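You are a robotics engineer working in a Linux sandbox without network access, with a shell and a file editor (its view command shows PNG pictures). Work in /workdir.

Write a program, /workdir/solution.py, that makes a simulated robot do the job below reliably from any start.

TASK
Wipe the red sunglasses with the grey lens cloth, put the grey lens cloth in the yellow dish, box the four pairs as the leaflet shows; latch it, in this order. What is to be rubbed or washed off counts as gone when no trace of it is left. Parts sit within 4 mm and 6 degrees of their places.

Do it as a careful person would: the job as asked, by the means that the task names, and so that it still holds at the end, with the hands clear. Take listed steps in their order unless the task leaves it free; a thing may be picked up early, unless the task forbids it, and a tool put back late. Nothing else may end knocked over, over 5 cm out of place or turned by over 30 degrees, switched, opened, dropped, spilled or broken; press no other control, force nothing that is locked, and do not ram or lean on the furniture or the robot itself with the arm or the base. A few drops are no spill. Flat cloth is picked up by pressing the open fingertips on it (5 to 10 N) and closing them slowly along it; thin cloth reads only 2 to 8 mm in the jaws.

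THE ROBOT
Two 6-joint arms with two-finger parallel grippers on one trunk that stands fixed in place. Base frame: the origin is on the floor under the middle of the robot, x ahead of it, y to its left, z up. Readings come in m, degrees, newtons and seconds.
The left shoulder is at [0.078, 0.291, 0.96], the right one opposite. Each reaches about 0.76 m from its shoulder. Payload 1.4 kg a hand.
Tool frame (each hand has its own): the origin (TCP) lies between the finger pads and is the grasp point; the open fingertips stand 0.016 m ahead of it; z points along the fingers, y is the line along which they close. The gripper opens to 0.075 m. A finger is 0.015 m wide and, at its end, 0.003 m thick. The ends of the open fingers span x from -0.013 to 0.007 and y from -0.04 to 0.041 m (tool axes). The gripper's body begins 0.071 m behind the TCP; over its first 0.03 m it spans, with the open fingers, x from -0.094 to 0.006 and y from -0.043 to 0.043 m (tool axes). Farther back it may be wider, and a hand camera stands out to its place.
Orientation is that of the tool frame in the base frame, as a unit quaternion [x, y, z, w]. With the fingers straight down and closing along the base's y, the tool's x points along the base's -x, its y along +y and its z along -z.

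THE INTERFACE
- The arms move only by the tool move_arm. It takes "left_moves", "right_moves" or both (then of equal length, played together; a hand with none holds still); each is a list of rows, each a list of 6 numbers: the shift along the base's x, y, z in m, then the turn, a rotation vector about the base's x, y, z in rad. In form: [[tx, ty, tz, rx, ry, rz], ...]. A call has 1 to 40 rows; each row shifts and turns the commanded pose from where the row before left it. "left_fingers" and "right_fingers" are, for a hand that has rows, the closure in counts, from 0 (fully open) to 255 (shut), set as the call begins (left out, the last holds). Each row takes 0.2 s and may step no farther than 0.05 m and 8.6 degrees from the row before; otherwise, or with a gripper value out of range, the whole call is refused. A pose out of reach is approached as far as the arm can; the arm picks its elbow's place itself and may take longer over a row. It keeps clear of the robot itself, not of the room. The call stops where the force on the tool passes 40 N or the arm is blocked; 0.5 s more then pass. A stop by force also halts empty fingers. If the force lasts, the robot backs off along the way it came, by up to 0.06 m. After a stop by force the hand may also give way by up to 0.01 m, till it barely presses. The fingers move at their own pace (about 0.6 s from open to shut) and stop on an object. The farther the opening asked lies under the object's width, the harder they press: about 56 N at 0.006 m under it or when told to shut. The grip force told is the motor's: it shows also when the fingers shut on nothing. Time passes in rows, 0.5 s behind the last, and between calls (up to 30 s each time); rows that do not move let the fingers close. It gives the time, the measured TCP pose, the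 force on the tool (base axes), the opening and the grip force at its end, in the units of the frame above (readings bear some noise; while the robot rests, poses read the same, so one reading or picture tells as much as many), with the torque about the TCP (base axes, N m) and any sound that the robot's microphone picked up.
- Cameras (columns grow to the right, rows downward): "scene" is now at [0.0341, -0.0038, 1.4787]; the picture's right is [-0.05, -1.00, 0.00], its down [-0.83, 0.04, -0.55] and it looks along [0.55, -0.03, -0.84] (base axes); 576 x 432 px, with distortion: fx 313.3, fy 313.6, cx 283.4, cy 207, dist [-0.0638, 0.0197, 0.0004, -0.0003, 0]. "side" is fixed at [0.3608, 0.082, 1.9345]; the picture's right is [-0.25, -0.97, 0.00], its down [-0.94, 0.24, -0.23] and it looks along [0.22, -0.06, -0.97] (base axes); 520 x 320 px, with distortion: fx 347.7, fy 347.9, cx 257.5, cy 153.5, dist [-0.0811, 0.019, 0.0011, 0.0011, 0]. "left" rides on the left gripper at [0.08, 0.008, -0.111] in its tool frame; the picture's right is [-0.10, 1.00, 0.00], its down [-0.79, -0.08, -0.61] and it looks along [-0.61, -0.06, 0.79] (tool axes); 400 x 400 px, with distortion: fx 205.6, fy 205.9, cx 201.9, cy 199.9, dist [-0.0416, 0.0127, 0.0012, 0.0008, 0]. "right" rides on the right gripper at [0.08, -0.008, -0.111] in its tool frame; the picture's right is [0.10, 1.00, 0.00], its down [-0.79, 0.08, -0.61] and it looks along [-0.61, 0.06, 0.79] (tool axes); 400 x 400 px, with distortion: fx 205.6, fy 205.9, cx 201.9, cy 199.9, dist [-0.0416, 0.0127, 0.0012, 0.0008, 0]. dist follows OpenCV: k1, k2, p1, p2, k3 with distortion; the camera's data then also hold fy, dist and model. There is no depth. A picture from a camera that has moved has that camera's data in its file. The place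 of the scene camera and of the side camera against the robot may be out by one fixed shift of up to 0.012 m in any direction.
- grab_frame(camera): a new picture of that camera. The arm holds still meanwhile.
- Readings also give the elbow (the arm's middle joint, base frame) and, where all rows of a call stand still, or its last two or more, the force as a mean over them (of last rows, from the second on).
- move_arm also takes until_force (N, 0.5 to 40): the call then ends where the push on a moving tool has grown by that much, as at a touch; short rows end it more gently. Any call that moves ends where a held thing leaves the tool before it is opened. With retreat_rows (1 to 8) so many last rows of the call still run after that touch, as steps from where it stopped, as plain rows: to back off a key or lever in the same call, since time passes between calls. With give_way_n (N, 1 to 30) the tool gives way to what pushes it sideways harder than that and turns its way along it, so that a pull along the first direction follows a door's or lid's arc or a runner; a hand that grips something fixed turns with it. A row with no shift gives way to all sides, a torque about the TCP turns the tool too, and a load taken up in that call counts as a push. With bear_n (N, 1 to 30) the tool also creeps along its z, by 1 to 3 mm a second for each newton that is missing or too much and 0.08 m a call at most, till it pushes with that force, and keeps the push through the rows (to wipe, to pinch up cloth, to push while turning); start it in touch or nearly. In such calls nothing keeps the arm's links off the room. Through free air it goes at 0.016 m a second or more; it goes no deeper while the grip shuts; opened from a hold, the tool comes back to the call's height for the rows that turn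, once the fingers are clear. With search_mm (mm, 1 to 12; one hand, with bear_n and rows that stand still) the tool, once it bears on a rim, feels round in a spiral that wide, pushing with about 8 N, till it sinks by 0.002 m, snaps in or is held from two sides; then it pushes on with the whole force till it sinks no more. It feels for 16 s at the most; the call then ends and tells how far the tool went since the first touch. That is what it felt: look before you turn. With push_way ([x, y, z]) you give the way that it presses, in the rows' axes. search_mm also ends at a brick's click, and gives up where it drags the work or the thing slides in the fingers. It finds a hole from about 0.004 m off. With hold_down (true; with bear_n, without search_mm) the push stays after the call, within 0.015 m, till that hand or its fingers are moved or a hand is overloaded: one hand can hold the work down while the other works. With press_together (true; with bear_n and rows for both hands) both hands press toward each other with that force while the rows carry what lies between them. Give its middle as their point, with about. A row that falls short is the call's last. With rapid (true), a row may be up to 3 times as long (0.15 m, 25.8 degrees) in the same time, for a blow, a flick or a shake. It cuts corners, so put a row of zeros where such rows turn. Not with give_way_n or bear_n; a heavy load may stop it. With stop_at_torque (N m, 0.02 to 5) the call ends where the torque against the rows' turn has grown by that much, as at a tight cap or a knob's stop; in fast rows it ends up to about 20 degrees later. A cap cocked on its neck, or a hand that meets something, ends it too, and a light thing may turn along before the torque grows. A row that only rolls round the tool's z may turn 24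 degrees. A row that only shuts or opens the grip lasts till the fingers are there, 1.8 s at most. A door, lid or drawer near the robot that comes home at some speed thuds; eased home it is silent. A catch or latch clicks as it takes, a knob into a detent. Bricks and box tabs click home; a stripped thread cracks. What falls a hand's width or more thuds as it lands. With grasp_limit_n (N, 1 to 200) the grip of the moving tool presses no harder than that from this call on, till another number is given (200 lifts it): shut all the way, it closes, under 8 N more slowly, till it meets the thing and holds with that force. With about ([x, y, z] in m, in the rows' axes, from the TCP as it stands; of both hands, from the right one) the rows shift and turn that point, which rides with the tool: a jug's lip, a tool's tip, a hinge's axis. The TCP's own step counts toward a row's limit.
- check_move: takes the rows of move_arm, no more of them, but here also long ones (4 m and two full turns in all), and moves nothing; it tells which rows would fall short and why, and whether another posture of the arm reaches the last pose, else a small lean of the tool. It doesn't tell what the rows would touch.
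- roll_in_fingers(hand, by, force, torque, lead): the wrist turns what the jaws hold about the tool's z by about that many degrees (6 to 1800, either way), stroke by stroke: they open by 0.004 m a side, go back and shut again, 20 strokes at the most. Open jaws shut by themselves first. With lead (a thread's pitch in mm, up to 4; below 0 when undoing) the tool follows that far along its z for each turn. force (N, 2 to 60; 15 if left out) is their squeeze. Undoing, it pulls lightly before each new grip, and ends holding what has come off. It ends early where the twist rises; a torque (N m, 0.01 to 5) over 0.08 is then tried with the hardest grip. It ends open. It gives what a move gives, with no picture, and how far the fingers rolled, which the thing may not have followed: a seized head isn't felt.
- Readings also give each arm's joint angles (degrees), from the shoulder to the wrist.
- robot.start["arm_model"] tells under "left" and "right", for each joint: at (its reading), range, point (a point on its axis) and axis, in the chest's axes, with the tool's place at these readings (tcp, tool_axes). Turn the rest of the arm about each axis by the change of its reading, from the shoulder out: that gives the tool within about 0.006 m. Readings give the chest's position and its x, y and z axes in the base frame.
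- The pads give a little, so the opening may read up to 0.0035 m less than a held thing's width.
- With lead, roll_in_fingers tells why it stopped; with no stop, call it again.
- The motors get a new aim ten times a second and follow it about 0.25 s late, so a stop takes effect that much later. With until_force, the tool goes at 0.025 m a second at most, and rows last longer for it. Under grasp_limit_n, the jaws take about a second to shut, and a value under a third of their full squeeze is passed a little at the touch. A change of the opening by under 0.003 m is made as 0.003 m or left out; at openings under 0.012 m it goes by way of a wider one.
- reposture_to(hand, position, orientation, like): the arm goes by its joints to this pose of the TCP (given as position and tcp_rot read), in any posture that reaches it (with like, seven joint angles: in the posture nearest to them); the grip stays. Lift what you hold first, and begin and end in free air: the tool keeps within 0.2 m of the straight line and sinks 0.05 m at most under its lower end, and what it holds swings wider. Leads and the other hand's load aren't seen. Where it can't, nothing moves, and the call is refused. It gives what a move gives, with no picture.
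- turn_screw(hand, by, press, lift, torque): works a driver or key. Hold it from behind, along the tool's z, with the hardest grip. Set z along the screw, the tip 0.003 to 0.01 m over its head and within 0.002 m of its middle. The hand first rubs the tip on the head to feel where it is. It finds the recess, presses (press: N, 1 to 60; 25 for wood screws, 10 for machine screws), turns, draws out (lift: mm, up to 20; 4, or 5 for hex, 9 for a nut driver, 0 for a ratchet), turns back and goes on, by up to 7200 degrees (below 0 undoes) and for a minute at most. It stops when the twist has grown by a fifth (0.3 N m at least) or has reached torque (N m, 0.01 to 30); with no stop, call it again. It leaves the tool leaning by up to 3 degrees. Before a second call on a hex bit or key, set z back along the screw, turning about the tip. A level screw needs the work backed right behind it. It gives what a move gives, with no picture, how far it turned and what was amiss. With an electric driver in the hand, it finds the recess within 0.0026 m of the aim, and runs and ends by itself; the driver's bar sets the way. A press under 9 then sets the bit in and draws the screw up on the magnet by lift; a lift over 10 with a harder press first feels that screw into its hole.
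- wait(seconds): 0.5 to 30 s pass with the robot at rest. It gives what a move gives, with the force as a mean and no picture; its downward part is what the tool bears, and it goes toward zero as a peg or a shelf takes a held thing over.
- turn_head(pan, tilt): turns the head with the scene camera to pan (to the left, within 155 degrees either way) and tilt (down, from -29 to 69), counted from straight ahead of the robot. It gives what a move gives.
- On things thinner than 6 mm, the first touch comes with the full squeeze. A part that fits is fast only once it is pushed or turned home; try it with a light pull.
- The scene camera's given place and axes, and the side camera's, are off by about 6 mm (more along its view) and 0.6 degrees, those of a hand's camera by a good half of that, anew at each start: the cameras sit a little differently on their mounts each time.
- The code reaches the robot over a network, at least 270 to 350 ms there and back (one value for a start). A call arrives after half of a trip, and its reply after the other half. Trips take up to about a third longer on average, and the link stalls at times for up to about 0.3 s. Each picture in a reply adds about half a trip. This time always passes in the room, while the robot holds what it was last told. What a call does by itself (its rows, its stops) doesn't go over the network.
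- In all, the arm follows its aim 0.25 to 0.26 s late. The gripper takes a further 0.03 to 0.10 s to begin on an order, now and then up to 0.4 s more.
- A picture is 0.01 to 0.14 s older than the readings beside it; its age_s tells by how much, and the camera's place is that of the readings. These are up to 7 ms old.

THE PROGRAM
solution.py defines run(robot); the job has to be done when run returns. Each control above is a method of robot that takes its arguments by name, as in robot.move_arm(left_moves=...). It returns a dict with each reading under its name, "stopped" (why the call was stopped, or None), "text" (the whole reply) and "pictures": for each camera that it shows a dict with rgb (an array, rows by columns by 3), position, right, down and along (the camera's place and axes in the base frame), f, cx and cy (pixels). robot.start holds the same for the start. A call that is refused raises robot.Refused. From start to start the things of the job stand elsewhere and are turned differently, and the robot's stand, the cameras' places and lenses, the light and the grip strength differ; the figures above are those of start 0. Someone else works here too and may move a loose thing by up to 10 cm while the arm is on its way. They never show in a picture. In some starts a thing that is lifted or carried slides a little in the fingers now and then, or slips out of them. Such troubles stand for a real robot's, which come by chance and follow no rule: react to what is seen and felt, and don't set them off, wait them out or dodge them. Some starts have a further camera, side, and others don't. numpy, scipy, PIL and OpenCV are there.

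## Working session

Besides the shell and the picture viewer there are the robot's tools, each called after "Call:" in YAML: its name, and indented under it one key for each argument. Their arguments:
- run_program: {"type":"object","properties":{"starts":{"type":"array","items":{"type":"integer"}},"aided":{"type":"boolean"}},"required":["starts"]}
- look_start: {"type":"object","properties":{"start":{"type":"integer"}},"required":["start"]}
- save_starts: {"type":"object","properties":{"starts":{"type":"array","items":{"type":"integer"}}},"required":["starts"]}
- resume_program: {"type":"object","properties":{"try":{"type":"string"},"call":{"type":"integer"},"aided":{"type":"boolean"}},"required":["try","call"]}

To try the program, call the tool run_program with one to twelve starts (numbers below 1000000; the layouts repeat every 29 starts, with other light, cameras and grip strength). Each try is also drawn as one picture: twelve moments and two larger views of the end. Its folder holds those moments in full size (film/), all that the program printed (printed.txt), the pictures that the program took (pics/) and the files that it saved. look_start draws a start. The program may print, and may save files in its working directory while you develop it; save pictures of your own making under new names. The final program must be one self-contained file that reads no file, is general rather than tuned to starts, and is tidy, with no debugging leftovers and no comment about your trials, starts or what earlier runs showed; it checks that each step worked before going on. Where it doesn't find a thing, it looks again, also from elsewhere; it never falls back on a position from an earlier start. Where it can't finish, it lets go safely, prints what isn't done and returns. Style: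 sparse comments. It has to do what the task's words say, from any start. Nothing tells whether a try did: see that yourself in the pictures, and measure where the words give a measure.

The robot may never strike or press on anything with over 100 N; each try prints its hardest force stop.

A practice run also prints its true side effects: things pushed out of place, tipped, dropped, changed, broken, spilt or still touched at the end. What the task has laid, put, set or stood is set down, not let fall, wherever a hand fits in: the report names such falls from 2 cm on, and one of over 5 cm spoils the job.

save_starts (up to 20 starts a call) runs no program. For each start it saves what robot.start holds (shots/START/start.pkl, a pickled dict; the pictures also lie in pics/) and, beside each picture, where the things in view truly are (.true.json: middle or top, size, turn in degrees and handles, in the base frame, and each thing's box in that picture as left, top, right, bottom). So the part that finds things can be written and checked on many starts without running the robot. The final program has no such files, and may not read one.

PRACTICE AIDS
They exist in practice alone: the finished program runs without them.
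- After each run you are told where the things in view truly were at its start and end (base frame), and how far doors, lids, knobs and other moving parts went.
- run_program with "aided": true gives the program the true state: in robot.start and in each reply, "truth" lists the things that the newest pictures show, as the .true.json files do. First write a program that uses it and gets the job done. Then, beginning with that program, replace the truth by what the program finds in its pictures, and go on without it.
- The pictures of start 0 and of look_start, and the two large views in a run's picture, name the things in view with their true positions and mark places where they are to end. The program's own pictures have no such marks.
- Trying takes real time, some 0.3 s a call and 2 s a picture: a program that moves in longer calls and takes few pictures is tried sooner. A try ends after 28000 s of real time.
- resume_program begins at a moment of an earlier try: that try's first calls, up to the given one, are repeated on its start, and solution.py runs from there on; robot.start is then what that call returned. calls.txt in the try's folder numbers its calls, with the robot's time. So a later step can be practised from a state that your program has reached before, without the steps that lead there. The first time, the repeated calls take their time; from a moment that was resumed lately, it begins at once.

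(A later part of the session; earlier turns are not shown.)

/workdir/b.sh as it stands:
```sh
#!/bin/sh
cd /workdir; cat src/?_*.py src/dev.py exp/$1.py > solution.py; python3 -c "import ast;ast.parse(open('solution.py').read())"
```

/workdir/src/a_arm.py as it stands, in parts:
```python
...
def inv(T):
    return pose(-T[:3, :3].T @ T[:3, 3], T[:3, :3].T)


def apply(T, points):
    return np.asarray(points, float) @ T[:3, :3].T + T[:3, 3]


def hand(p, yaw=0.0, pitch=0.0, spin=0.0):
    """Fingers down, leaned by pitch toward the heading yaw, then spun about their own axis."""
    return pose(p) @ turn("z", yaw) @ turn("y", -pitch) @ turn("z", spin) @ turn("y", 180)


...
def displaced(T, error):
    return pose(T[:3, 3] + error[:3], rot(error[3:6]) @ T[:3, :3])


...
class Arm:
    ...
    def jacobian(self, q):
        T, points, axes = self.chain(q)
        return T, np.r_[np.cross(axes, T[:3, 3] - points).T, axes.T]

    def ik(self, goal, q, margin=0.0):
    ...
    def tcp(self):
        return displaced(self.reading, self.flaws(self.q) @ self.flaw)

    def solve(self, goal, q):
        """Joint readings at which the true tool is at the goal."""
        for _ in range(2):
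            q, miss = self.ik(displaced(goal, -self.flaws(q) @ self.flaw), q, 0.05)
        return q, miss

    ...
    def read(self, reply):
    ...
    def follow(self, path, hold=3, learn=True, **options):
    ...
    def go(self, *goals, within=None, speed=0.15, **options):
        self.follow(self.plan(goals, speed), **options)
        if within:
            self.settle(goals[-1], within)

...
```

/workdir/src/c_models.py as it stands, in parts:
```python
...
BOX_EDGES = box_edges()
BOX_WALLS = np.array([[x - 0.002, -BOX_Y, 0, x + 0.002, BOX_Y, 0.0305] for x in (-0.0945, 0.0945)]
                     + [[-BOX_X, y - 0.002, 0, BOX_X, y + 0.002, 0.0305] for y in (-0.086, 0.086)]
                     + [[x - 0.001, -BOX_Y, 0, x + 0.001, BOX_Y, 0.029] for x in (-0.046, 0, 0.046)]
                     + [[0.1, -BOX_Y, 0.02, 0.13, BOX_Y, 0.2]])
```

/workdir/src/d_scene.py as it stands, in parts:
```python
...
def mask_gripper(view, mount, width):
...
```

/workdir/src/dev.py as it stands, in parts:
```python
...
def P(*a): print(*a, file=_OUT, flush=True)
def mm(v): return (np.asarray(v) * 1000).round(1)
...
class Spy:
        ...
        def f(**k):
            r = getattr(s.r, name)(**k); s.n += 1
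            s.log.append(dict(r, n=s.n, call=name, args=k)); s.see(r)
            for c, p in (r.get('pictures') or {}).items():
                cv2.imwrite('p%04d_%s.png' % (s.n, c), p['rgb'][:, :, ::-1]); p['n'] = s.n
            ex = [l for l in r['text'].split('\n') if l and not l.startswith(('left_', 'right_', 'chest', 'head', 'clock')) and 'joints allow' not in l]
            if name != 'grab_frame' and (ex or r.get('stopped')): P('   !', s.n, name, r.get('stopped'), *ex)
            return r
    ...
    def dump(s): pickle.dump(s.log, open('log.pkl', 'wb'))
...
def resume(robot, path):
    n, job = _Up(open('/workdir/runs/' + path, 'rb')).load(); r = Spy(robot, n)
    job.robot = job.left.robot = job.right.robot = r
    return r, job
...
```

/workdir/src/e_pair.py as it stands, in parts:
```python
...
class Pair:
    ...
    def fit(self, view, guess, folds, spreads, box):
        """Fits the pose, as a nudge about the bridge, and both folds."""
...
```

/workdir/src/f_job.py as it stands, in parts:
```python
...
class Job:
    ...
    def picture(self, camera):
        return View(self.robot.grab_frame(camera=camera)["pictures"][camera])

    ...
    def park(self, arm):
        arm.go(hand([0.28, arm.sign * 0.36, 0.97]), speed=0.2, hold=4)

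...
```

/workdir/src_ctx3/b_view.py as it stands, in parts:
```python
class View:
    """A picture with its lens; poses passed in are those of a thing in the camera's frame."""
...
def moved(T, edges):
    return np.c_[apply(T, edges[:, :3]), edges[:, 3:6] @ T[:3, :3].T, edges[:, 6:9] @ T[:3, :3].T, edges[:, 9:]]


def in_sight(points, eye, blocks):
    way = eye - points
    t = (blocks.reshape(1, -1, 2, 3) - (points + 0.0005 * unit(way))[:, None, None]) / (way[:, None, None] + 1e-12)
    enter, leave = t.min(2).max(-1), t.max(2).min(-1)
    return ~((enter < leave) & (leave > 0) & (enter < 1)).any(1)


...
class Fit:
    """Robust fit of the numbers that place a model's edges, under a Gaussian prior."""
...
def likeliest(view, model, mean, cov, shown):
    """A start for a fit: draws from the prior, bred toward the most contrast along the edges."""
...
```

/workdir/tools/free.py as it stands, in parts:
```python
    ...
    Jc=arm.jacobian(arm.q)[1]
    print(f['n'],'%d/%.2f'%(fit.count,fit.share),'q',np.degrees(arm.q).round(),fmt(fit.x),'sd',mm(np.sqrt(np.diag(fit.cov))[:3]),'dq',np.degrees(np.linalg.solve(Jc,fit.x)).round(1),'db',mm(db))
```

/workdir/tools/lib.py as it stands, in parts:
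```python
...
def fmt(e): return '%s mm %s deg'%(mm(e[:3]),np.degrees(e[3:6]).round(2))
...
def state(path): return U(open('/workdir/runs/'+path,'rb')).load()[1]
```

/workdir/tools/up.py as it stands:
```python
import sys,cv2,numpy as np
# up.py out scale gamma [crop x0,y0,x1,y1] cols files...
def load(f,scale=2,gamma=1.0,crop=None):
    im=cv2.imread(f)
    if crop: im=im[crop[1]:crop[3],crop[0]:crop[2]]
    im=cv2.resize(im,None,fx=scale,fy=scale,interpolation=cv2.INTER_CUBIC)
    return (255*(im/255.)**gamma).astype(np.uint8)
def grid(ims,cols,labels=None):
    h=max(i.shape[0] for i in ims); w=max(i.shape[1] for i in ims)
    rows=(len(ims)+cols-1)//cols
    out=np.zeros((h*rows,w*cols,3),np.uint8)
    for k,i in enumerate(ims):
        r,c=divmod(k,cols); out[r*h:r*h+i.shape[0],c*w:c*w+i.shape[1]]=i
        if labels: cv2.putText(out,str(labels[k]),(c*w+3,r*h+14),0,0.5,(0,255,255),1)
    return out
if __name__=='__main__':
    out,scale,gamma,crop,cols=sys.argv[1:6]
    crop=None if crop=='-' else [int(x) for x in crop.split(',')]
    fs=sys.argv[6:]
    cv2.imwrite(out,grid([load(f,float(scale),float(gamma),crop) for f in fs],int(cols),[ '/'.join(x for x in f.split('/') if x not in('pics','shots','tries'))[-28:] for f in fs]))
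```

```bash
cd /workdir && cat > exp/sweep.py <<'EOF'
def run(robot):
    r, J = resume(robot, '042_start0/state_step1.pkl')
    try:
        arm, B = J.left, J.scene.box
        J.park(J.right)
        def snap(): J.picture('left')
        arm.go(B @ hand([-0.03, 0, 0.17], -90, 24), hold=4)
        for z in (0.17, 0.15, 0.13, 0.11, 0.09, 0.07, 0.055, 0.07, 0.09, 0.11, 0.13):
            arm.go(B @ hand([-0.03, 0, z], -90, 24), hold=4); snap()
        for x in (-0.06, -0.09, -0.06, -0.03, -0.015, 0, 0.015):
            arm.go(B @ hand([x, 0, 0.13], -90, 24), hold=4); snap()
        for z in (0.11, 0.09, 0.07, 0.055):
            arm.go(B @ hand([0.005, 0, z], -90, 24), hold=4); snap()
        arm.go(B @ hand([-0.04, 0, 0.12], -90, 24), hold=4)
        q0 = arm.q.copy()
        for j, offs in ((0, (-4, -2, 0, 2, 4, 6, 4, 2, 0, -2)), (1, (-8, -4, 0, 3, 6, 3, 0)), (2, (-10, -5, 0, 5, 10, 5, 0))):
            for o in offs:
                q = q0.copy(); q[j] += np.radians(o)
                arm.follow(np.linspace(arm.q, q, 4)[1:], hold=4); snap()
    except Exception: P(traceback.format_exc())
    finally: r.dump()
EOF
./b.sh sweep
```

```text
(no output)
```

Call:
resume_program:
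  try: "042_start0"
  call: 16
  aided: true

```text
start 0: the program ran to its end; ended at 176 s after 95 calls; force stops 0; side effects: none; picture: runs/043_start0/film.png
truly, at the start (base frame, m): red sunglasses middle [0.426, 0.195, 0.776], turned -90.0 degrees; dish top [0.686, 0.219, 0.754], turned -90.0 degrees; green sunglasses middle [0.426, -0.195, 0.776], turned -90.0 degrees; orange sunglasses middle [0.423, 0.365, 0.775], turned -90.0 degrees; white sunglasses middle [0.426, -0.37, 0.776], turned -90.0 degrees; sunglasses box middle [0.487, 0.0, 0.769], turned -90.0 degrees; padded display board middle [0.487, 0.0, 0.751], turned -90.0 degrees; green sunglasses right temple middle [0.515, -0.12, 0.776], turned to 0.0 degrees (shut 88.0, open 0.0); red sunglasses left temple middle [0.515, 0.12, 0.775], turned to 0.0 degrees (shut 84.0, open 0.0); red sunglasses right temple middle [0.515, 0.27, 0.775], turned to 0.0 degrees (shut 88.0, open 0.0); orange sunglasses left temple middle [0.51, 0.301, 0.776], turned to 0.0 degrees (shut 84.0, open 0.0); brass clasp middle [0.63, 0.0, 0.991], turned to 90.0 degrees (shut 0.0, open 90.0); sunglasses box lid middle [0.623, 0.0, 0.877], turned to 100.0 degrees (shut 0.0, open 100.0); green sunglasses left temple middle [0.515, -0.27, 0.776], turned to 0.0 degrees (shut 84.0, open 0.0); white sunglasses right temple middle [0.515, -0.295, 0.775], turned to 0.0 degrees (shut 88.0, open 0.0); orange sunglasses right temple middle [0.51, 0.429, 0.776], turned to 0.0 degrees (shut 88.0, open 0.0)
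truly, at the end (base frame, m): red sunglasses middle [0.426, 0.195, 0.776], turned -90.0 degrees; dish top [0.686, 0.219, 0.754], turned -90.0 degrees; green sunglasses middle [0.426, -0.195, 0.776], turned -90.0 degrees; orange sunglasses middle [0.423, 0.365, 0.775], turned -90.0 degrees; white sunglasses middle [0.426, -0.37, 0.776], turned -90.0 degrees; sunglasses box middle [0.487, 0.0, 0.769], turned -90.0 degrees; padded display board middle [0.487, 0.0, 0.751], turned -90.0 degrees; green sunglasses right temple middle [0.515, -0.12, 0.776], turned to 0.0 degrees (shut 88.0, open 0.0); red sunglasses left temple middle [0.515, 0.12, 0.775], turned to 0.0 degrees (shut 84.0, open 0.0); sunglasses box lid middle [0.623, 0.0, 0.877], turned to 100.0 degrees (shut 0.0, open 100.0); brass clasp middle [0.63, 0.0, 0.991], turned to 90.0 degrees (shut 0.0, open 90.0); green sunglasses left temple middle [0.515, -0.27, 0.776], turned to 0.0 degrees (shut 84.0, open 0.0); red sunglasses right temple middle [0.515, 0.27, 0.775], turned to 0.0 degrees (shut 88.0, open 0.0); white sunglasses right temple middle [0.515, -0.295, 0.775], turned to 0.0 degrees (shut 88.0, open 0.0); white sunglasses left temple middle [0.515, -0.445, 0.775], turned to 0.0 degrees (shut 84.0, open 0.0); orange sunglasses left temple middle [0.51, 0.301, 0.776], turned to 0.0 degrees (shut 84.0, open 0.0)
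truly, parts that move: green sunglasses right temple turns from 88 (shut) to 0 (open) degrees: 0 at the start, 0 to 0 on the way, 0 at the end; red sunglasses left temple turns from 84 (shut) to 0 (open) degrees: 0 at the start, 0 to 0 on the way, 0 at the end; red sunglasses right temple turns from 88 (shut) to 0 (open) degrees: 0 at the start, 0 to 0 on the way, 0 at the end; orange sunglasses left temple turns from 84 (shut) to 0 (open) degrees: 0 at the start, 0 to 0 on the way, 0 at the end; brass clasp turns from 0 (shut) to 90 (open) degrees: 90 at the start, 90 to 90 on the way, 90 at the end; sunglasses box lid turns from 0 (shut) to 100 (open) degrees: 100 at the start, 100 to 100 on the way, 100 at the end; green sunglasses left temple turns from 84 (shut) to 0 (open) degrees: 0 at the start, 0 to 0 on the way, 0 at the end; white sunglasses right temple turns from 88 (shut) to 0 (open) degrees: 0 at the start, 0 to 0 on the way, 0 at the end
```

```bash
cd /workdir && cp runs/042_start0/state_folded_orange.pkl runs/043_start0/ && python3 - <<'EOF'
s=open('tools/free.py').read()
s=s.replace("print(f['n'],'%d/%.2f'%(fit.count,fit.share),'q',np.degrees(arm.q).round(),fmt(fit.x),'sd',mm(np.sqrt(np.diag(fit.cov))[:3]),'dq',np.degrees(np.linalg.solve(Jc,fit.x)).round(1),'db',mm(db))",
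"print(f['n'],'%d/%.2f'%(fit.count,fit.share),mm(apply(inv(B),tcp[:3,3])).round().astype(int),'q',np.degrees(arm.q).round(1),fmt(fit.x),'dq',np.degrees(np.linalg.solve(Jc,fit.x)).round(1))")
open('tools/free.py','w').write(s)
EOF
python3 tools/free.py 043_start0 folded_orange left
```

```text
20 169/0.84 [-30  -1 171] q [ 37.1  40.1  61.2  57.3  71.5 -52.2] [-2.5  0.6  0.3] mm [-0.3   0.03 -0.4 ] deg dq [ 0.  -0.8  1.3 -0.6 -0.4 -0.3]
22 171/0.84 [-29   1 148] q [ 36.7  40.6  65.5  53.1  71.1 -52.1] [-3.8 -2.1  0.4] mm [ 0.01 -0.06 -0.51] deg dq [ 0.5 -0.5  0.7 -0.3  0.  -0.1]
24 172/0.84 [-30   0 130] q [ 37.1  40.9  69.2  48.9  71.6 -52.1] [-2.1 -0.2  0.4] mm [-0.22 -0.08 -0.12] deg dq [ 0.1 -0.6  1.  -0.6 -0.1  0.1]
26 172/0.84 [-28   0 112] q [ 36.8  41.7  72.   45.   71.4 -51.9] [-2.6 -2.5  0.4] mm [ 0.05 -0.01 -0.43] deg dq [ 0.4 -0.1  0.1  0.1  0.  -0. ]
28 164/0.82 [-30  -2  91] q [ 37.2  42.6  75.4  40.5  71.4 -52. ] [-0.7 -0.1  0.3] mm [-0.   -0.13 -0.04] deg dq [ 0.1 -0.2  0.4 -0.2  0.1  0. ]
30 167/0.81 [-28   1  69] q [ 36.9  44.7  76.7  37.6  71.4 -52.1] [-2.1 -3.   0.4] mm [-0.12 -0.05 -0.47] deg dq [ 0.4 -0.   0.  -0.1 -0.1 -0.1]
32 155/0.78 [-30  -2  58] q [ 37.3  45.2  78.5  34.8  71.4 -52.1] [-0.3 -0.5  0.2] mm [-0.03 -0.04 -0.12] deg dq [ 0.1 -0.   0.  -0.  -0.  -0.1]
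34 164/0.79 [-28   1  69] q [ 36.8  44.7  76.9  37.5  71.5 -52.2] [-2.9 -3.  -3.3] mm [-0.02  0.12 -0.51] deg dq [ 0.4  0.3  0.3 -0.5 -0.1 -0. ]
36 161/0.81 [-30  -2  92] q [ 37.2  42.4  75.3  40.7  71.2 -52. ] [-1.3 -0.7 -2.8] mm [-0.06 -0.01 -0.15] deg dq [ 0.1 -0.   0.7 -0.7 -0.   0. ]
38 167/0.82 [-27   1 110] q [ 36.8  41.9  71.9  44.9  71.6 -52.2] [-3.4 -3.4 -2.6] mm [-0.11  0.17 -0.35] deg dq [ 0.5  0.   0.6 -0.6 -0.1  0.2]
40 169/0.83 [-27  -3 133] q [ 37.1  41.   68.3  49.   71.4 -52. ] [-2.2 -0.2 -2.8] mm [ 0.05  0.09 -0.13] deg dq [ 0.2 -0.2  1.  -0.7 -0.   0. ]
42 168/0.88 [-60  -1 129] q [ 39.6  35.   79.3  43.9  72.2 -49.6] [-2.4 -1.1 -2.6] mm [-0.22  0.17 -0.28] deg dq [ 0.2 -0.1  0.8 -0.7 -0.3  0. ]
44 151/0.86 [-91  -1 128] q [ 42.2  29.4  88.4  39.5  72.7 -47. ] [-2.2 -1.8 -2.8] mm [-0.16  0.11 -0.43] deg dq [ 0.3  0.1  0.6 -0.6 -0.2 -0.1]
46 165/0.86 [-60   3 128] q [ 39.   34.5  80.2  43.7  71.9 -49.9] [-2.7 -2.7 -0. ] mm [-0.1  -0.02 -0.4 ] deg dq [ 0.4 -0.1  0.2 -0.2 -0.   0.1]
48 170/0.83 [-30   2 130] q [ 36.8  40.6  69.7  48.7  71.1 -52.2] [-2.8 -2.5  0.1] mm [-0.1  -0.02 -0.32] deg dq [ 0.4 -0.3  0.5 -0.3 -0.   0.1]
50 171/0.84 [-16  -1 129] q [ 36.   43.9  64.1  51.1  71.1 -52.9] [-6.1 -4.3  0.5] mm [ 0.07 -0.03 -0.55] deg dq [ 0.8 -0.6  1.  -0.4  0.2  0.3]
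52 159/0.82 [  0   2 130] q [ 34.8  47.5  57.5  54.5  71.1 -54.2] [-11.4  -7.    0.4] mm [-0.01  0.13 -0.97] deg dq [ 1.3 -1.5  2.6 -1.1  0.   0.4]
54 158/0.77 [ 14   0 130] q [ 34.   52.   49.4  58.5  70.7 -55.4] [-17.9 -10.5   0.3] mm [ 0.11  0.37 -1.4 ] deg dq [ 2.  -2.7  4.8 -1.9  0.1  0.6]
56 157/0.81 [  2  -4 108] q [ 35.   49.8  58.4  51.7  70.5 -54.8] [-9.7 -5.4 -2.3] mm [-0.02  0.23 -0.91] deg dq [ 1.  -1.1  2.6 -1.3 -0.1  0.2]
58 148/0.80 [ 5  1 90] q [ 34.5  50.3  61.7  47.6  70.8 -54.5] [-8.9 -6.4  0.8] mm [-0.16  0.12 -1.02] deg dq [ 1.  -1.   1.7 -0.7 -0.2  0.1]
60 148/0.78 [ 4  0 67] q [ 34.7  51.7  64.4  43.8  70.9 -54.4] [-7.4 -5.8  0.7] mm [-0.26  0.14 -0.93] deg dq [ 0.9 -0.7  1.2 -0.5 -0.3  0. ]
62 140/0.76 [ 8  0 58] q [ 34.5  52.8  64.7  42.   70.7 -54.6] [-7.7 -5.7  0.5] mm [ 0.05  0.1  -0.73] deg dq [ 1.  -0.7  1.2 -0.4  0.1  0.3]
65 211/0.83 [-21  27 123] q [ 33.7  38.6  74.7  45.5  71.8 -51.6] [-2.5 -3.1 -2.3] mm [-0.17  0.1  -0.52] deg dq [ 0.4  0.   0.5 -0.5 -0.2 -0.1]
67 191/0.85 [-28  13 123] q [ 35.7  38.8  74.4  45.   71.9 -51.3] [-1.2 -0.5  0.1] mm [-0.16  0.05 -0.22] deg dq [ 0.1 -0.2  0.3 -0.1 -0.2 -0.1]
69 172/0.84 [-35  -2 126] q [ 37.6  38.9  73.6  45.1  71.7 -51.5] [-1.5 -0.2 -0.1] mm [-0.06 -0.14  0.06] deg dq [ 0.1 -0.4  0.8 -0.6  0.1  0.2]
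71 169/0.84 [-50  -9 120] q [ 39.5  39.1  74.4  45.6  71.8 -51.7] [-1.3 -0.9  0.1] mm [-0.15 -0.03 -0.08] deg dq [ 0.1 -0.2  0.4 -0.3 -0.1  0.1]
73 147/0.86 [-57 -24 123] q [ 41.6  39.   73.9  45.1  72.2 -51.5] [-2.8 -1.1 -2.8] mm [-0.24  0.22 -0.31] deg dq [ 0.2 -0.2  1.  -0.8 -0.3  0. ]
75 132/0.86 [-70 -35 122] q [ 43.6  38.9  74.2  45.3  71.9 -51.4] [-2.1 -0.4 -2.5] mm [-0.01  0.15 -0.32] deg dq [ 0.1 -0.1  0.7 -0.5 -0.2 -0.1]
77 144/0.87 [-58 -24 126] q [ 41.5  38.6  73.8  45.6  71.6 -51.8] [-4.4 -3.  -2.6] mm [-0.17  0.05 -0.49] deg dq [ 0.5 -0.3  1.1 -0.9 -0.1  0.1]
79 161/0.84 [-49 -12 123] q [ 39.7  38.8  74.3  45.2  71.7 -51.7] [-3.5 -3.2  0.5] mm [-0.27 -0.08 -0.58] deg dq [ 0.5 -0.4  0.6 -0.4 -0.2 -0. ]
81 169/0.84 [-39   0 124] q [ 37.8  38.7  74.3  45.3  71.9 -51.4] [-3.5 -4.  -0.1] mm [-0.13 -0.11 -0.58] deg dq [ 0.6 -0.2  0.4 -0.4 -0.   0. ]
83 176/0.85 [-27  11 128] q [ 35.8  38.7  73.4  45.7  71.8 -51.6] [-2.9 -3.   0.3] mm [-0.02 -0.08 -0.39] deg dq [ 0.5 -0.2  0.3 -0.2  0.1  0.1]
85 141/0.83 [-33  -6 192] q [ 37.9  30.4  73.9  45.4  72.1 -51.5] [-2.4  0.5 -2.1] mm [-0.05  0.12 -0.18] deg dq [ 0.1 -0.5  1.1 -0.6 -0.2 -0. ]
87 165/0.84 [-36  -2 150] q [ 37.5  35.1  74.9  44.7  71.3 -51.8] [-3.4 -2.3 -0.1] mm [-0.08 -0.2  -0.4 ] deg dq [ 0.5 -0.5  0.9 -0.6  0.1  0.1]
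89 171/0.85 [-37  -1 125] q [ 37.9  38.8  73.8  45.3  72.1 -51.6] [-1.7 -1.5  0.1] mm [-0.13 -0.23 -0.25] deg dq [ 0.3 -0.3  0.6 -0.5  0.   0. ]
91 164/0.82 [-42   5 100] q [ 37.6  41.7  74.2  45.5  71.7 -51.6] [-2.2 -2.7  0.3] mm [-0.11 -0.13 -0.56] deg dq [ 0.4 -0.1  0.2 -0.2 -0.1 -0.2]
93 168/0.79 [-46   5  79] q [ 37.9  44.7  73.9  45.2  71.8 -51.5] [-1.1 -0.9 -0.1] mm [-0.1   0.09 -0.39] deg dq [ 0.1 -0.   0.   0.1 -0.2 -0.2]
95 169/0.84 [-42   4 100] q [ 37.6  42.   73.8  45.8  71.7 -51.7] [-2.8 -2.5 -2.1] mm [ 0.03  0.22 -0.42] deg dq [ 0.4  0.2  0.2 -0.1 -0.1  0. ]
97 170/0.84 [-41   1 120] q [ 37.8  39.1  74.4  45.4  71.8 -51.5] [-2.5 -0.8 -2.4] mm [-0.04  0.06 -0.28] deg dq [ 0.2 -0.2  0.9 -0.7 -0.1 -0. ]
99 125/0.84 [  2 -28 185] q [ 37.4  38.4  63.5  44.9  71.6 -51.9] [-4.2 -1.9 -2.9] mm [-0.09  0.25 -0.47] deg dq [ 0.3 -0.5  1.4 -0.8 -0.2  0. ]
101 155/0.82 [-21 -14 147] q [ 37.8  38.9  69.4  45.4  71.9 -51.6] [-1.9 -0.2  0.4] mm [-0.19 -0.23 -0.19] deg dq [ 0.1 -0.6  1.1 -0.7 -0.  -0. ]
103 170/0.83 [-36   1 124] q [ 37.5  39.1  73.6  45.6  72.1 -51.6] [-3.2 -2.9  0.5] mm [-0.12 -0.07 -0.48] deg dq [ 0.5 -0.3  0.4 -0.2 -0.1  0. ]
105 180/0.85 [-59  14  99] q [ 37.9  38.9  79.1  45.   71.7 -51.5] [-2.2 -1.3 -2.5] mm [-0.01  0.22 -0.39] deg dq [ 0.2  0.1  0.3 -0.3 -0.2 -0.1]
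107 147/0.89 [-83  36  77] q [ 37.7  38.8  84.4  45.7  72.1 -51.6] [-2.3 -3.8 -2.5] mm [-0.25  0.11 -0.57] deg dq [ 0.5  0.3  0.1 -0.5 -0.3 -0.1]
109 183/0.86 [-55  15 102] q [ 37.6  38.6  78.9  45.   72.1 -51.7] [-3.1 -2.7 -2.2] mm [-0.08  0.33 -0.5 ] deg dq [ 0.4  0.2  0.2 -0.2 -0.3 -0. ]
111 170/0.84 [-39   1 124] q [ 37.6  38.6  74.6  45.   71.5 -51.6] [-2.8 -2.6  0.2] mm [-0.04 -0.15 -0.52] deg dq [ 0.5 -0.2  0.4 -0.3  0.  -0.1]
```

```bash
cd /workdir && cat > /tmp/t.py <<'EOF'
import sys; sys.path.insert(0,'/workdir/tools')
from lib import *
run='043_start0'
J=state(f'042_start0/state_step1.pkl'); arm=J.left; C=arm.command; qc=arm.q_command
log=pickle.load(open(f'/workdir/runs/{run}/log.pkl','rb'))
for e in log:
    if e['call']=='move_arm' and 'left_moves' in e['args']:
        for r in e['args']['left_moves']: C=displaced(C,np.array(r))
        arm.read(e); qc=arm.ik(C,arm.q)[0]
        if 40<e['n']<64:
            Jc=arm.jacobian(arm.q)[1]; F=np.array(e['left_mean force'])
            print(e['n'],np.degrees(arm.q).round(1),'lag',np.degrees(qc-arm.q).round(2),'F',F,'tau',(Jc.T@np.r_[F,e['left_torque']]).round(2),e['chest position'],e['chest axes'][0])
EOF
python3 /tmp/t.py; python3 tools/up.py /tmp/a.png 1.5 0.7 - 2 runs/043_start0/p0048_left.png runs/043_start0/p0054_left.png; ls runs/043_start0/film; grep -E "^ *(47|53|54) " runs/043_start0/calls.txt | cut -c1-100; sed -n 69,71p runs/043_start0/calls.txt | cut -c1-100
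```

```text
41 [ 39.6  35.   79.3  43.9  72.2 -49.6] lag [ 0.07 -2.16  1.15 -1.19  0.63  0.53] F [ 5.31 -3.46  0.55] tau [-0.39 -0.61 -1.89 -1.47  0.09 -0.27] [0.0, -0.0001, 0.96] [1.0, 0.0, 0.0]
43 [ 42.2  29.4  88.4  39.5  72.7 -47. ] lag [-0.06 -1.94  0.67 -0.77  0.57  0.47] F [ 4.59 -3.16 -0.06] tau [-0.38 -0.3  -1.58 -1.26  0.11 -0.24] [0.0, -0.0001, 0.96] [1.0, 0.0, 0.0]
45 [ 39.   34.5  80.2  43.7  71.9 -49.9] lag [-0.28  1.55 -1.54  0.96 -0.83 -0.68] F [-4.82  3.33 -0.85] tau [ 0.3   0.73  1.87  1.38 -0.08  0.22] [0.0, -0.0001, 0.96] [1.0, 0.0, 0.0]
47 [ 36.8  40.6  69.7  48.7  71.1 -52.2] lag [-0.26  1.68 -1.34  0.8  -0.63 -0.68] F [-5.77  3.5  -1.15] tau [ 0.47  0.94  2.09  1.61 -0.15  0.25] [0.0, -0.0001, 0.96] [1.0, 0.0, 0.0]
49 [ 36.   43.9  64.1  51.1  71.1 -52.9] lag [-0.47  1.82 -1.7   1.24 -0.6  -0.99] F [-6.12  3.65 -1.27] tau [ 0.38  1.02  2.14  1.68 -0.07  0.33] [0.0, -0.0001, 0.96] [1.0, 0.0, 0.0]
51 [ 34.8  47.5  57.5  54.5  71.1 -54.2] lag [-0.49  2.07 -1.95  1.2  -0.86 -1.06] F [-7.44  3.68 -1.51] tau [ 0.77  1.25  2.42  2.   -0.21  0.35] [0.0, -0.0001, 0.96] [1.0, 0.0, 0.0]
53 [ 34.   52.   49.4  58.5  70.7 -55.4] lag [-0.61  2.03 -1.92  1.21 -0.96 -0.93] F [-7.6   4.1  -1.52] tau [ 0.58  1.31  2.39  2.1  -0.15  0.38] [0.0, -0.0001, 0.96] [1.0, 0.0, 0.0]
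55 [ 35.   49.8  58.4  51.7  70.5 -54.8] lag [-0.25 -2.35  0.74 -0.98 -0.79  0.78] F [ 6.56 -4.35  0.12] tau [-0.25 -0.69 -2.01 -1.82  0.11 -0.32] [0.0, -0.0001, 0.96] [1.0, 0.0, 0.0]
57 [ 34.5  50.3  61.7  47.6  70.8 -54.5] lag [-0.37  1.92  0.54 -0.87  0.87  0.72] F [ 0.01 -0.15  1.58] tau [ 0.14 -0.77 -0.47 -0.07 -0.08 -0.06] [0.0, -0.0001, 0.96] [1.0, 0.0, 0.0]
59 [ 34.7  51.7  64.4  43.8  70.9 -54.4] lag [-0.56  1.74  0.31 -0.75  0.76  0.64] F [-0.04 -0.28  1.59] tau [ 0.18 -0.79 -0.48 -0.08 -0.13 -0.02] [0.0, -0.0001, 0.96] [1.0, 0.0, 0.0]
61 [ 34.5  52.8  64.7  42.   70.7 -54.6] lag [-0.45  1.55  1.25 -1.51 -0.8  -0.75] F [ 0.19 -0.66  1.65] tau [ 0.14 -0.83 -0.57 -0.13 -0.03  0.07] [0.0, -0.0001, 0.96] [1.0, 0.0, 0.0]
63 [ 37.7  38.8  74.   45.3  71.8 -51.6] lag [ 0.26 -1.77  1.21  0.7   0.66  0.81] F [ 4.89 -3.13  0.33] tau [-0.3  -0.64 -1.77 -1.46  0.07 -0.29] [0.0, -0.0001, 0.96] [1.0, 0.0, 0.0]
00_0s.png
01_11s.png
02_29s.png
03_40s.png
04_59s.png
05_71s.png
06_86s.png
07_98s.png
08_119s.png
09_135s.png
10_161s.png
11_176s.png
47 88.2 s move_arm
53 95.3 s move_arm
54 95.6 s grab_frame
69 116.1 s grab_frame
70 118.6 s move_arm
71 118.9 s grab_frame
```

View /tmp/a.png

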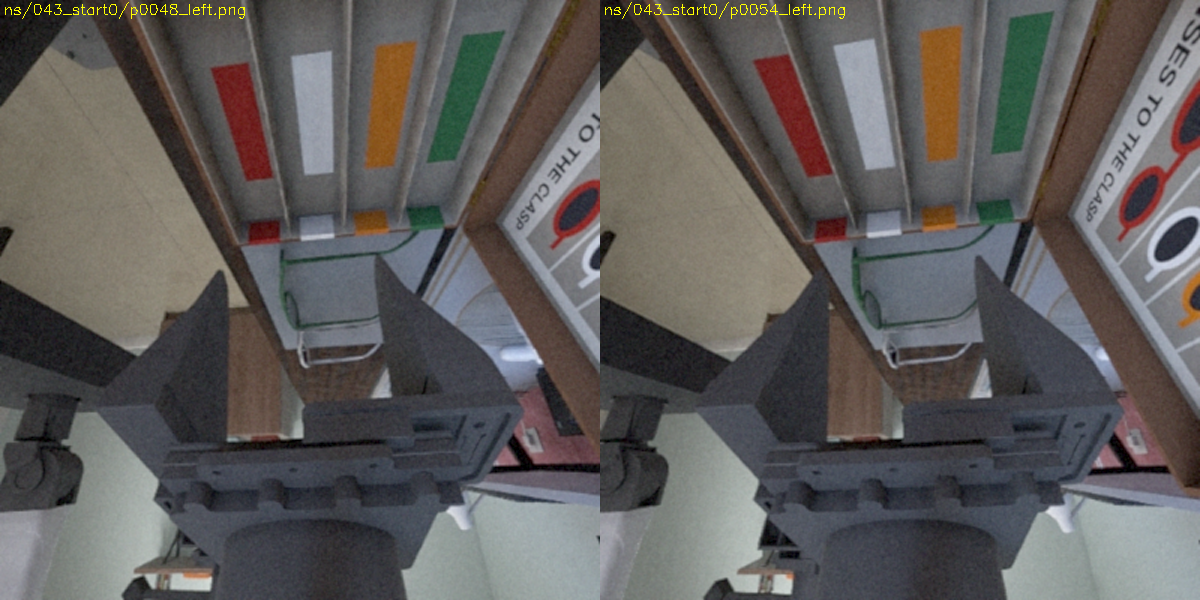

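```bash
cd /workdir && cat > /tmp/t.py <<'EOF'
import sys; sys.path.insert(0,'/workdir/tools')
from lib import *
run='043_start0'
J0=state(f'042_start0/state_step1.pkl'); C=J0.left.command
J=state(f'042_start0/state_folded_orange.pkl'); arm=J.left; B=J.scene.box
log=pickle.load(open(f'/workdir/runs/{run}/log.pkl','rb')); D=[]; q0=J0.left.q
for e in log:
    if e['call']=='move_arm' and 'left_moves' in e['args']:
        for r in e['args']['left_moves']: C=displaced(C,np.array(r))
        arm.read(e); qc=arm.ik(C,arm.q)[0]; dq=arm.q-q0; q0=arm.q
        tau=arm.jacobian(arm.q)[1].T@np.r_[e['left_mean force'],e['left_torque']]
    if e['call']=='grab_frame':
        v=View(e['pictures']['left']); mask_gripper(v,arm.mount,arm.width); tcp=arm.tcp
        cam=lambda x: displaced(tcp,x)@arm.mount
        model=lambda x: moved(inv(cam(x))@B,BOX_EDGES)
        vis=lambda x: in_sight(BOX_EDGES[:,:3],apply(inv(B),cam(x)[:3,3]),BOX_WALLS)
        mean=np.zeros(6); cov=np.diag([.007]*3+[.02]*3)**2
        fit=Fit(v,model,mean,cov,(8,5,3,2),likeliest(v,model,mean,cov,vis(mean)),vis)
        D.append(dict(n=e['n'],q=arm.q,lead=qc-arm.q,dq=dq,x=fit.x,cov=fit.cov,J=arm.jacobian(arm.q)[1],tau=tau))
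pickle.dump(D,open('/tmp/D.pkl','wb'))
for d in D:
    if d['q'][2]>np.radians(68): print(d['n'],'lead',np.degrees(d['lead']).round(2),'dq',np.degrees(d['dq']).round(1),'err',np.degrees(np.linalg.solve(d['J'],d['x'])).round(2),'z',mm(d['x'][2]))
EOF
python3 /tmp/t.py | cut -c1-200; cat > /tmp/t2.py <<'EOF'
import sys; sys.path.insert(0,'/workdir/tools')
from lib import *
D=[d for d in pickle.load(open('/tmp/D.pkl','rb')) if d['q'][2]>np.radians(68)]
for name,f in (('none',lambda d:np.zeros(6)),('lead',lambda d:d['lead']),('sign',lambda d:np.radians(np.sign(d['dq']))),('tanh',lambda d:np.radians(np.tanh(d['lead']/np.radians(.2))))):
    A=[];y=[];R=[]
    for d in D:
        W=np.linalg.inv(np.linalg.cholesky(d['cov']+np.diag([1e-4]*3+[3e-4]*3)**2))
        M=np.c_[np.eye(6),d['J']*f(d),np.eye(6)*(d['q'][2]-1.3)]; R.append(M)
        A.append(W@M); y.append(W@d['x'])
    A=np.concatenate(A); y=np.concatenate(y); c=np.linalg.lstsq(A,y,rcond=None)[0]
    r=np.array([d['x']-M@c for d,M in zip(D,R)])
    print(name,c[6:12],'sd',np.sqrt(np.diag(np.linalg.pinv(A.T@A)))[6:12],'chi',np.std(A@c-y).round(2),fmt(r.std(0)))
EOF
python3 /tmp/t2.py
```

```text
24 lead [ 0.19  1.43  0.85 -1.21  0.65  0.62] dq [ 0.4  0.3  3.7 -4.2  0.5  0. ] err [ 0.13 -0.62  1.   -0.6  -0.12  0.06] z 0.4
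26 lead [-0.37  1.37  1.23 -1.4  -0.93  0.43] dq [-0.3  0.8  2.8 -3.9 -0.2  0.2] err [ 0.41 -0.09  0.05  0.08  0.04 -0.04] z 0.4
28 lead [ 0.15  1.62  0.65 -0.8  -0.91 -0.91] dq [ 0.4  0.9  3.4 -4.5 -0.  -0.1] err [ 0.09 -0.23  0.35 -0.23  0.09  0.02] z 0.3
30 lead [-0.36  1.18  1.31 -1.51 -0.93 -0.81] dq [-0.4  2.1  1.3 -2.8  0.  -0.1] err [ 0.38 -0.05  0.03 -0.07 -0.1  -0.06] z 0.4
32 lead [ 0.16  1.49  1.21 -1.47 -0.92 -0.8 ] dq [ 0.4  0.5  1.8 -2.8 -0.  -0. ] err [ 0.06 -0.03  0.02 -0.03 -0.03 -0.06] z 0.2
34 lead [-0.33 -2.37 -0.94  0.63 -1.   -0.72] dq [-0.4 -0.5 -1.6  2.7  0.1 -0.1] err [ 0.43  0.26  0.32 -0.48 -0.11 -0.04] z -3.3
36 lead [ 0.21 -1.98 -1.13  0.98 -0.88  0.61] dq [ 0.3 -2.2 -1.5  3.2 -0.3  0.2] err [ 0.13 -0.02  0.7  -0.73 -0.05  0.  ] z -2.8
38 lead [-0.32 -2.26 -0.66  0.65  0.68 -0.71] dq [-0.4 -0.5 -3.4  4.2  0.4 -0.2] err [ 0.48  0.02  0.56 -0.58 -0.13  0.21] z -2.6
40 lead [ 0.23 -2.5  -0.01  0.57 -0.95  0.58] dq [ 0.3 -0.9 -3.6  4.  -0.2  0.2] err [ 0.16 -0.24  1.02 -0.69 -0.    0.03] z -2.8
42 lead [ 0.07 -2.16  1.15 -1.19  0.63  0.53] dq [ 2.5 -6.1 11.  -5.1  0.8  2.4] err [ 0.18 -0.13  0.83 -0.71 -0.29  0.01] z -2.6
44 lead [-0.06 -1.94  0.67 -0.77  0.57  0.47] dq [ 2.6 -5.5  9.1 -4.4  0.5  2.6] err [ 0.27  0.07  0.55 -0.62 -0.24 -0.08] z -2.8
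46 lead [-0.28  1.55 -1.54  0.96 -0.83 -0.68] dq [-3.2  5.1 -8.2  4.2 -0.8 -2.9] err [ 0.44 -0.13  0.25 -0.21 -0.05  0.06] z -0.0
48 lead [-0.26  1.68 -1.34  0.8  -0.63 -0.68] dq [ -2.3   6.  -10.5   5.   -0.8  -2.3] err [ 0.4  -0.27  0.46 -0.3  -0.04  0.1 ] z 0.1
65 lead [-0.46 -1.56  0.59  0.57  0.65  0.82] dq [-3.9 -0.2  0.6  0.1  0.  -0. ] err [ 0.37  0.04  0.46 -0.5  -0.24 -0.06] z -2.3
67 lead [ 0.26  1.54 -1.85 -0.69  0.56  0.53] dq [ 1.9  0.2 -0.3 -0.4  0.1  0.3] err [ 0.06 -0.19  0.31 -0.14 -0.21 -0.1 ] z 0.1
69 lead [ 0.34  1.49 -1.4   1.14 -0.77 -0.93] dq [ 1.9  0.1 -0.8  0.1 -0.2 -0.2] err [ 0.15 -0.44  0.81 -0.57  0.11  0.19] z -0.1
71 lead [ 0.48  1.33  0.52  0.76  0.92 -0.74] dq [ 1.9  0.2  0.8  0.5  0.1 -0.2] err [ 0.15 -0.23  0.4  -0.32 -0.06  0.1 ] z 0.1
73 lead [ 0.43 -2.01 -1.4  -0.83  0.51  0.53] dq [ 2.1 -0.1 -0.5 -0.5  0.4  0.2] err [ 0.19 -0.21  1.   -0.8  -0.34  0.01] z -2.8
75 lead [ 0.44 -2.01  0.69  0.88 -0.99  0.42] dq [ 2.  -0.1  0.3  0.2 -0.3  0.1] err [ 0.15 -0.08  0.68 -0.46 -0.17 -0.12] z -2.5
77 lead [-0.25 -1.76 -1.25  0.58 -0.74 -0.57] dq [-2.1 -0.2 -0.4  0.3 -0.3 -0.4] err [ 0.55 -0.25  1.06 -0.91 -0.13  0.12] z -2.6
79 lead [-0.26  1.56  0.68 -0.96  0.95  0.77] dq [-1.8  0.2  0.5 -0.4  0.1  0.1] err [ 0.48 -0.36  0.55 -0.42 -0.18 -0.03] z 0.5
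81 lead [-0.42  1.7  -1.73  0.95  0.83  0.54] dq [-1.9 -0.1  0.1  0.1  0.2  0.3] err [ 0.6  -0.18  0.37 -0.36 -0.02  0.03] z -0.1
83 lead [-0.51  1.78 -1.12  0.51 -0.82 -0.78] dq [-1.9  0.  -0.9  0.4 -0.1 -0.2] err [ 0.49 -0.2   0.29 -0.19  0.06  0.08] z 0.3
85 lead [ 0.17 -1.43  1.04 -1.11 -1.13 -0.87] dq [ 2.  -8.3  0.5 -0.3  0.3  0.1] err [ 0.07 -0.45  1.15 -0.62 -0.15 -0.03] z -2.1
87 lead [-0.18  1.32  0.12 -0.44 -0.61 -0.6 ] dq [-0.3  4.7  1.  -0.7 -0.8 -0.3] err [ 0.48 -0.49  0.87 -0.61  0.09  0.05] z -0.1
89 lead [ 0.08  1.54 -1.35  0.92  0.64  0.56] dq [ 0.3  3.7 -1.1  0.6  0.8  0.2] err [ 0.27 -0.35  0.63 -0.54  0.05  0.  ] z 0.1
91 lead [-0.23  1.66  0.64  0.71 -0.79  0.57] dq [-0.3  2.9  0.4  0.2 -0.4 -0. ] err [ 0.4  -0.14  0.2  -0.19 -0.05 -0.16] z 0.3
93 lead [ 0.08  1.71 -1.32 -0.85 -0.87  0.47] dq [ 0.3  3.  -0.3 -0.3  0.1  0.1] err [ 0.11 -0.01  0.04  0.06 -0.2  -0.25] z -0.1
95 lead [-0.22 -1.99  1.1   0.42 -0.79 -0.73] dq [-0.3 -2.7 -0.1  0.6 -0.1 -0.2] err [ 0.39  0.17  0.17 -0.14 -0.12  0.01] z -2.1
97 lead [ 0.14 -2.09  0.72 -1.13 -0.86  0.5 ] dq [ 0.3 -2.9  0.6 -0.4  0.1  0.2] err [ 0.22 -0.22  0.9  -0.65 -0.09 -0.04] z -2.4
101 lead [0.14 1.49 0.52 0.83 0.78 0.64] dq [0.4 0.5 5.9 0.5 0.3 0.3] err [ 0.14 -0.65  1.08 -0.71 -0.03 -0.05] z 0.4
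103 lead [-0.19  1.3   1.24 -1.29  0.54  0.67] dq [-0.3  0.2  4.2  0.2  0.2 -0. ] err [ 0.47 -0.29  0.41 -0.25 -0.05  0.01] z 0.5
105 lead [ 0.07 -1.93  0.81 -0.97 -0.77  0.53] dq [ 0.3 -0.2  5.5 -0.6 -0.4  0.1] err [ 0.22  0.13  0.34 -0.27 -0.19 -0.12] z -2.5
107 lead [-0.35 -1.86  0.47  0.54  0.62 -0.87] dq [-0.2 -0.1  5.3  0.7  0.4 -0.1] err [ 0.47  0.29  0.13 -0.47 -0.28 -0.06] z -2.5
109 lead [-0.27 -1.64 -1.23 -0.71 -1.17 -0.76] dq [-0.1 -0.2 -5.5 -0.7 -0.  -0.1] err [ 0.39  0.18  0.2  -0.16 -0.28 -0.02] z -2.2
111 lead [-0.23  1.71 -1.86  1.24 -0.88  0.64] dq [-0.  -0.  -4.3  0.  -0.6  0.1] err [ 0.45 -0.25  0.39 -0.26  0.03 -0.09] z 0.2
none [-0.  0.  0. -0.  0.  0.] sd [nan  0.  0.  0.  0.  0.] chi 4.72 [0.8 1.2 1.3] mm [0.09 0.14 0.16] deg
lead [-0.4695 -0.0844 -0.0198 -0.0362 -0.0756 -0.0434] sd [0.0112 0.0019 0.0031 0.0055 0.0077 0.0173] chi 2.11 [0.6 0.6 0.2] mm [0.1  0.09 0.09] deg
sign [-0.1457 -0.1289 -0.0211 -0.0549 -0.0607 -0.0243] sd [0.0031 0.0034 0.0032 0.0049 0.006  0.0122] chi 2.22 [0.6 0.4 0.6] mm [0.1  0.09 0.08] deg
tanh [-0.1817 -0.1498 -0.0155 -0.0385 -0.0611 -0.0281] sd [0.004  0.0033 0.0032 0.0047 0.0061 0.0118] chi 1.74 [0.5 0.4 0.3] mm [0.1  0.08 0.08] deg/tmp/t2.py:12: RuntimeWarning: invalid value encountered in sqrt
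  print(name,c[6:12],'sd',np.sqrt(np.diag(np.linalg.pinv(A.T@A)))[6:12],'chi',np.std(A@c-y).round(2),fmt(r.std(0)))
```

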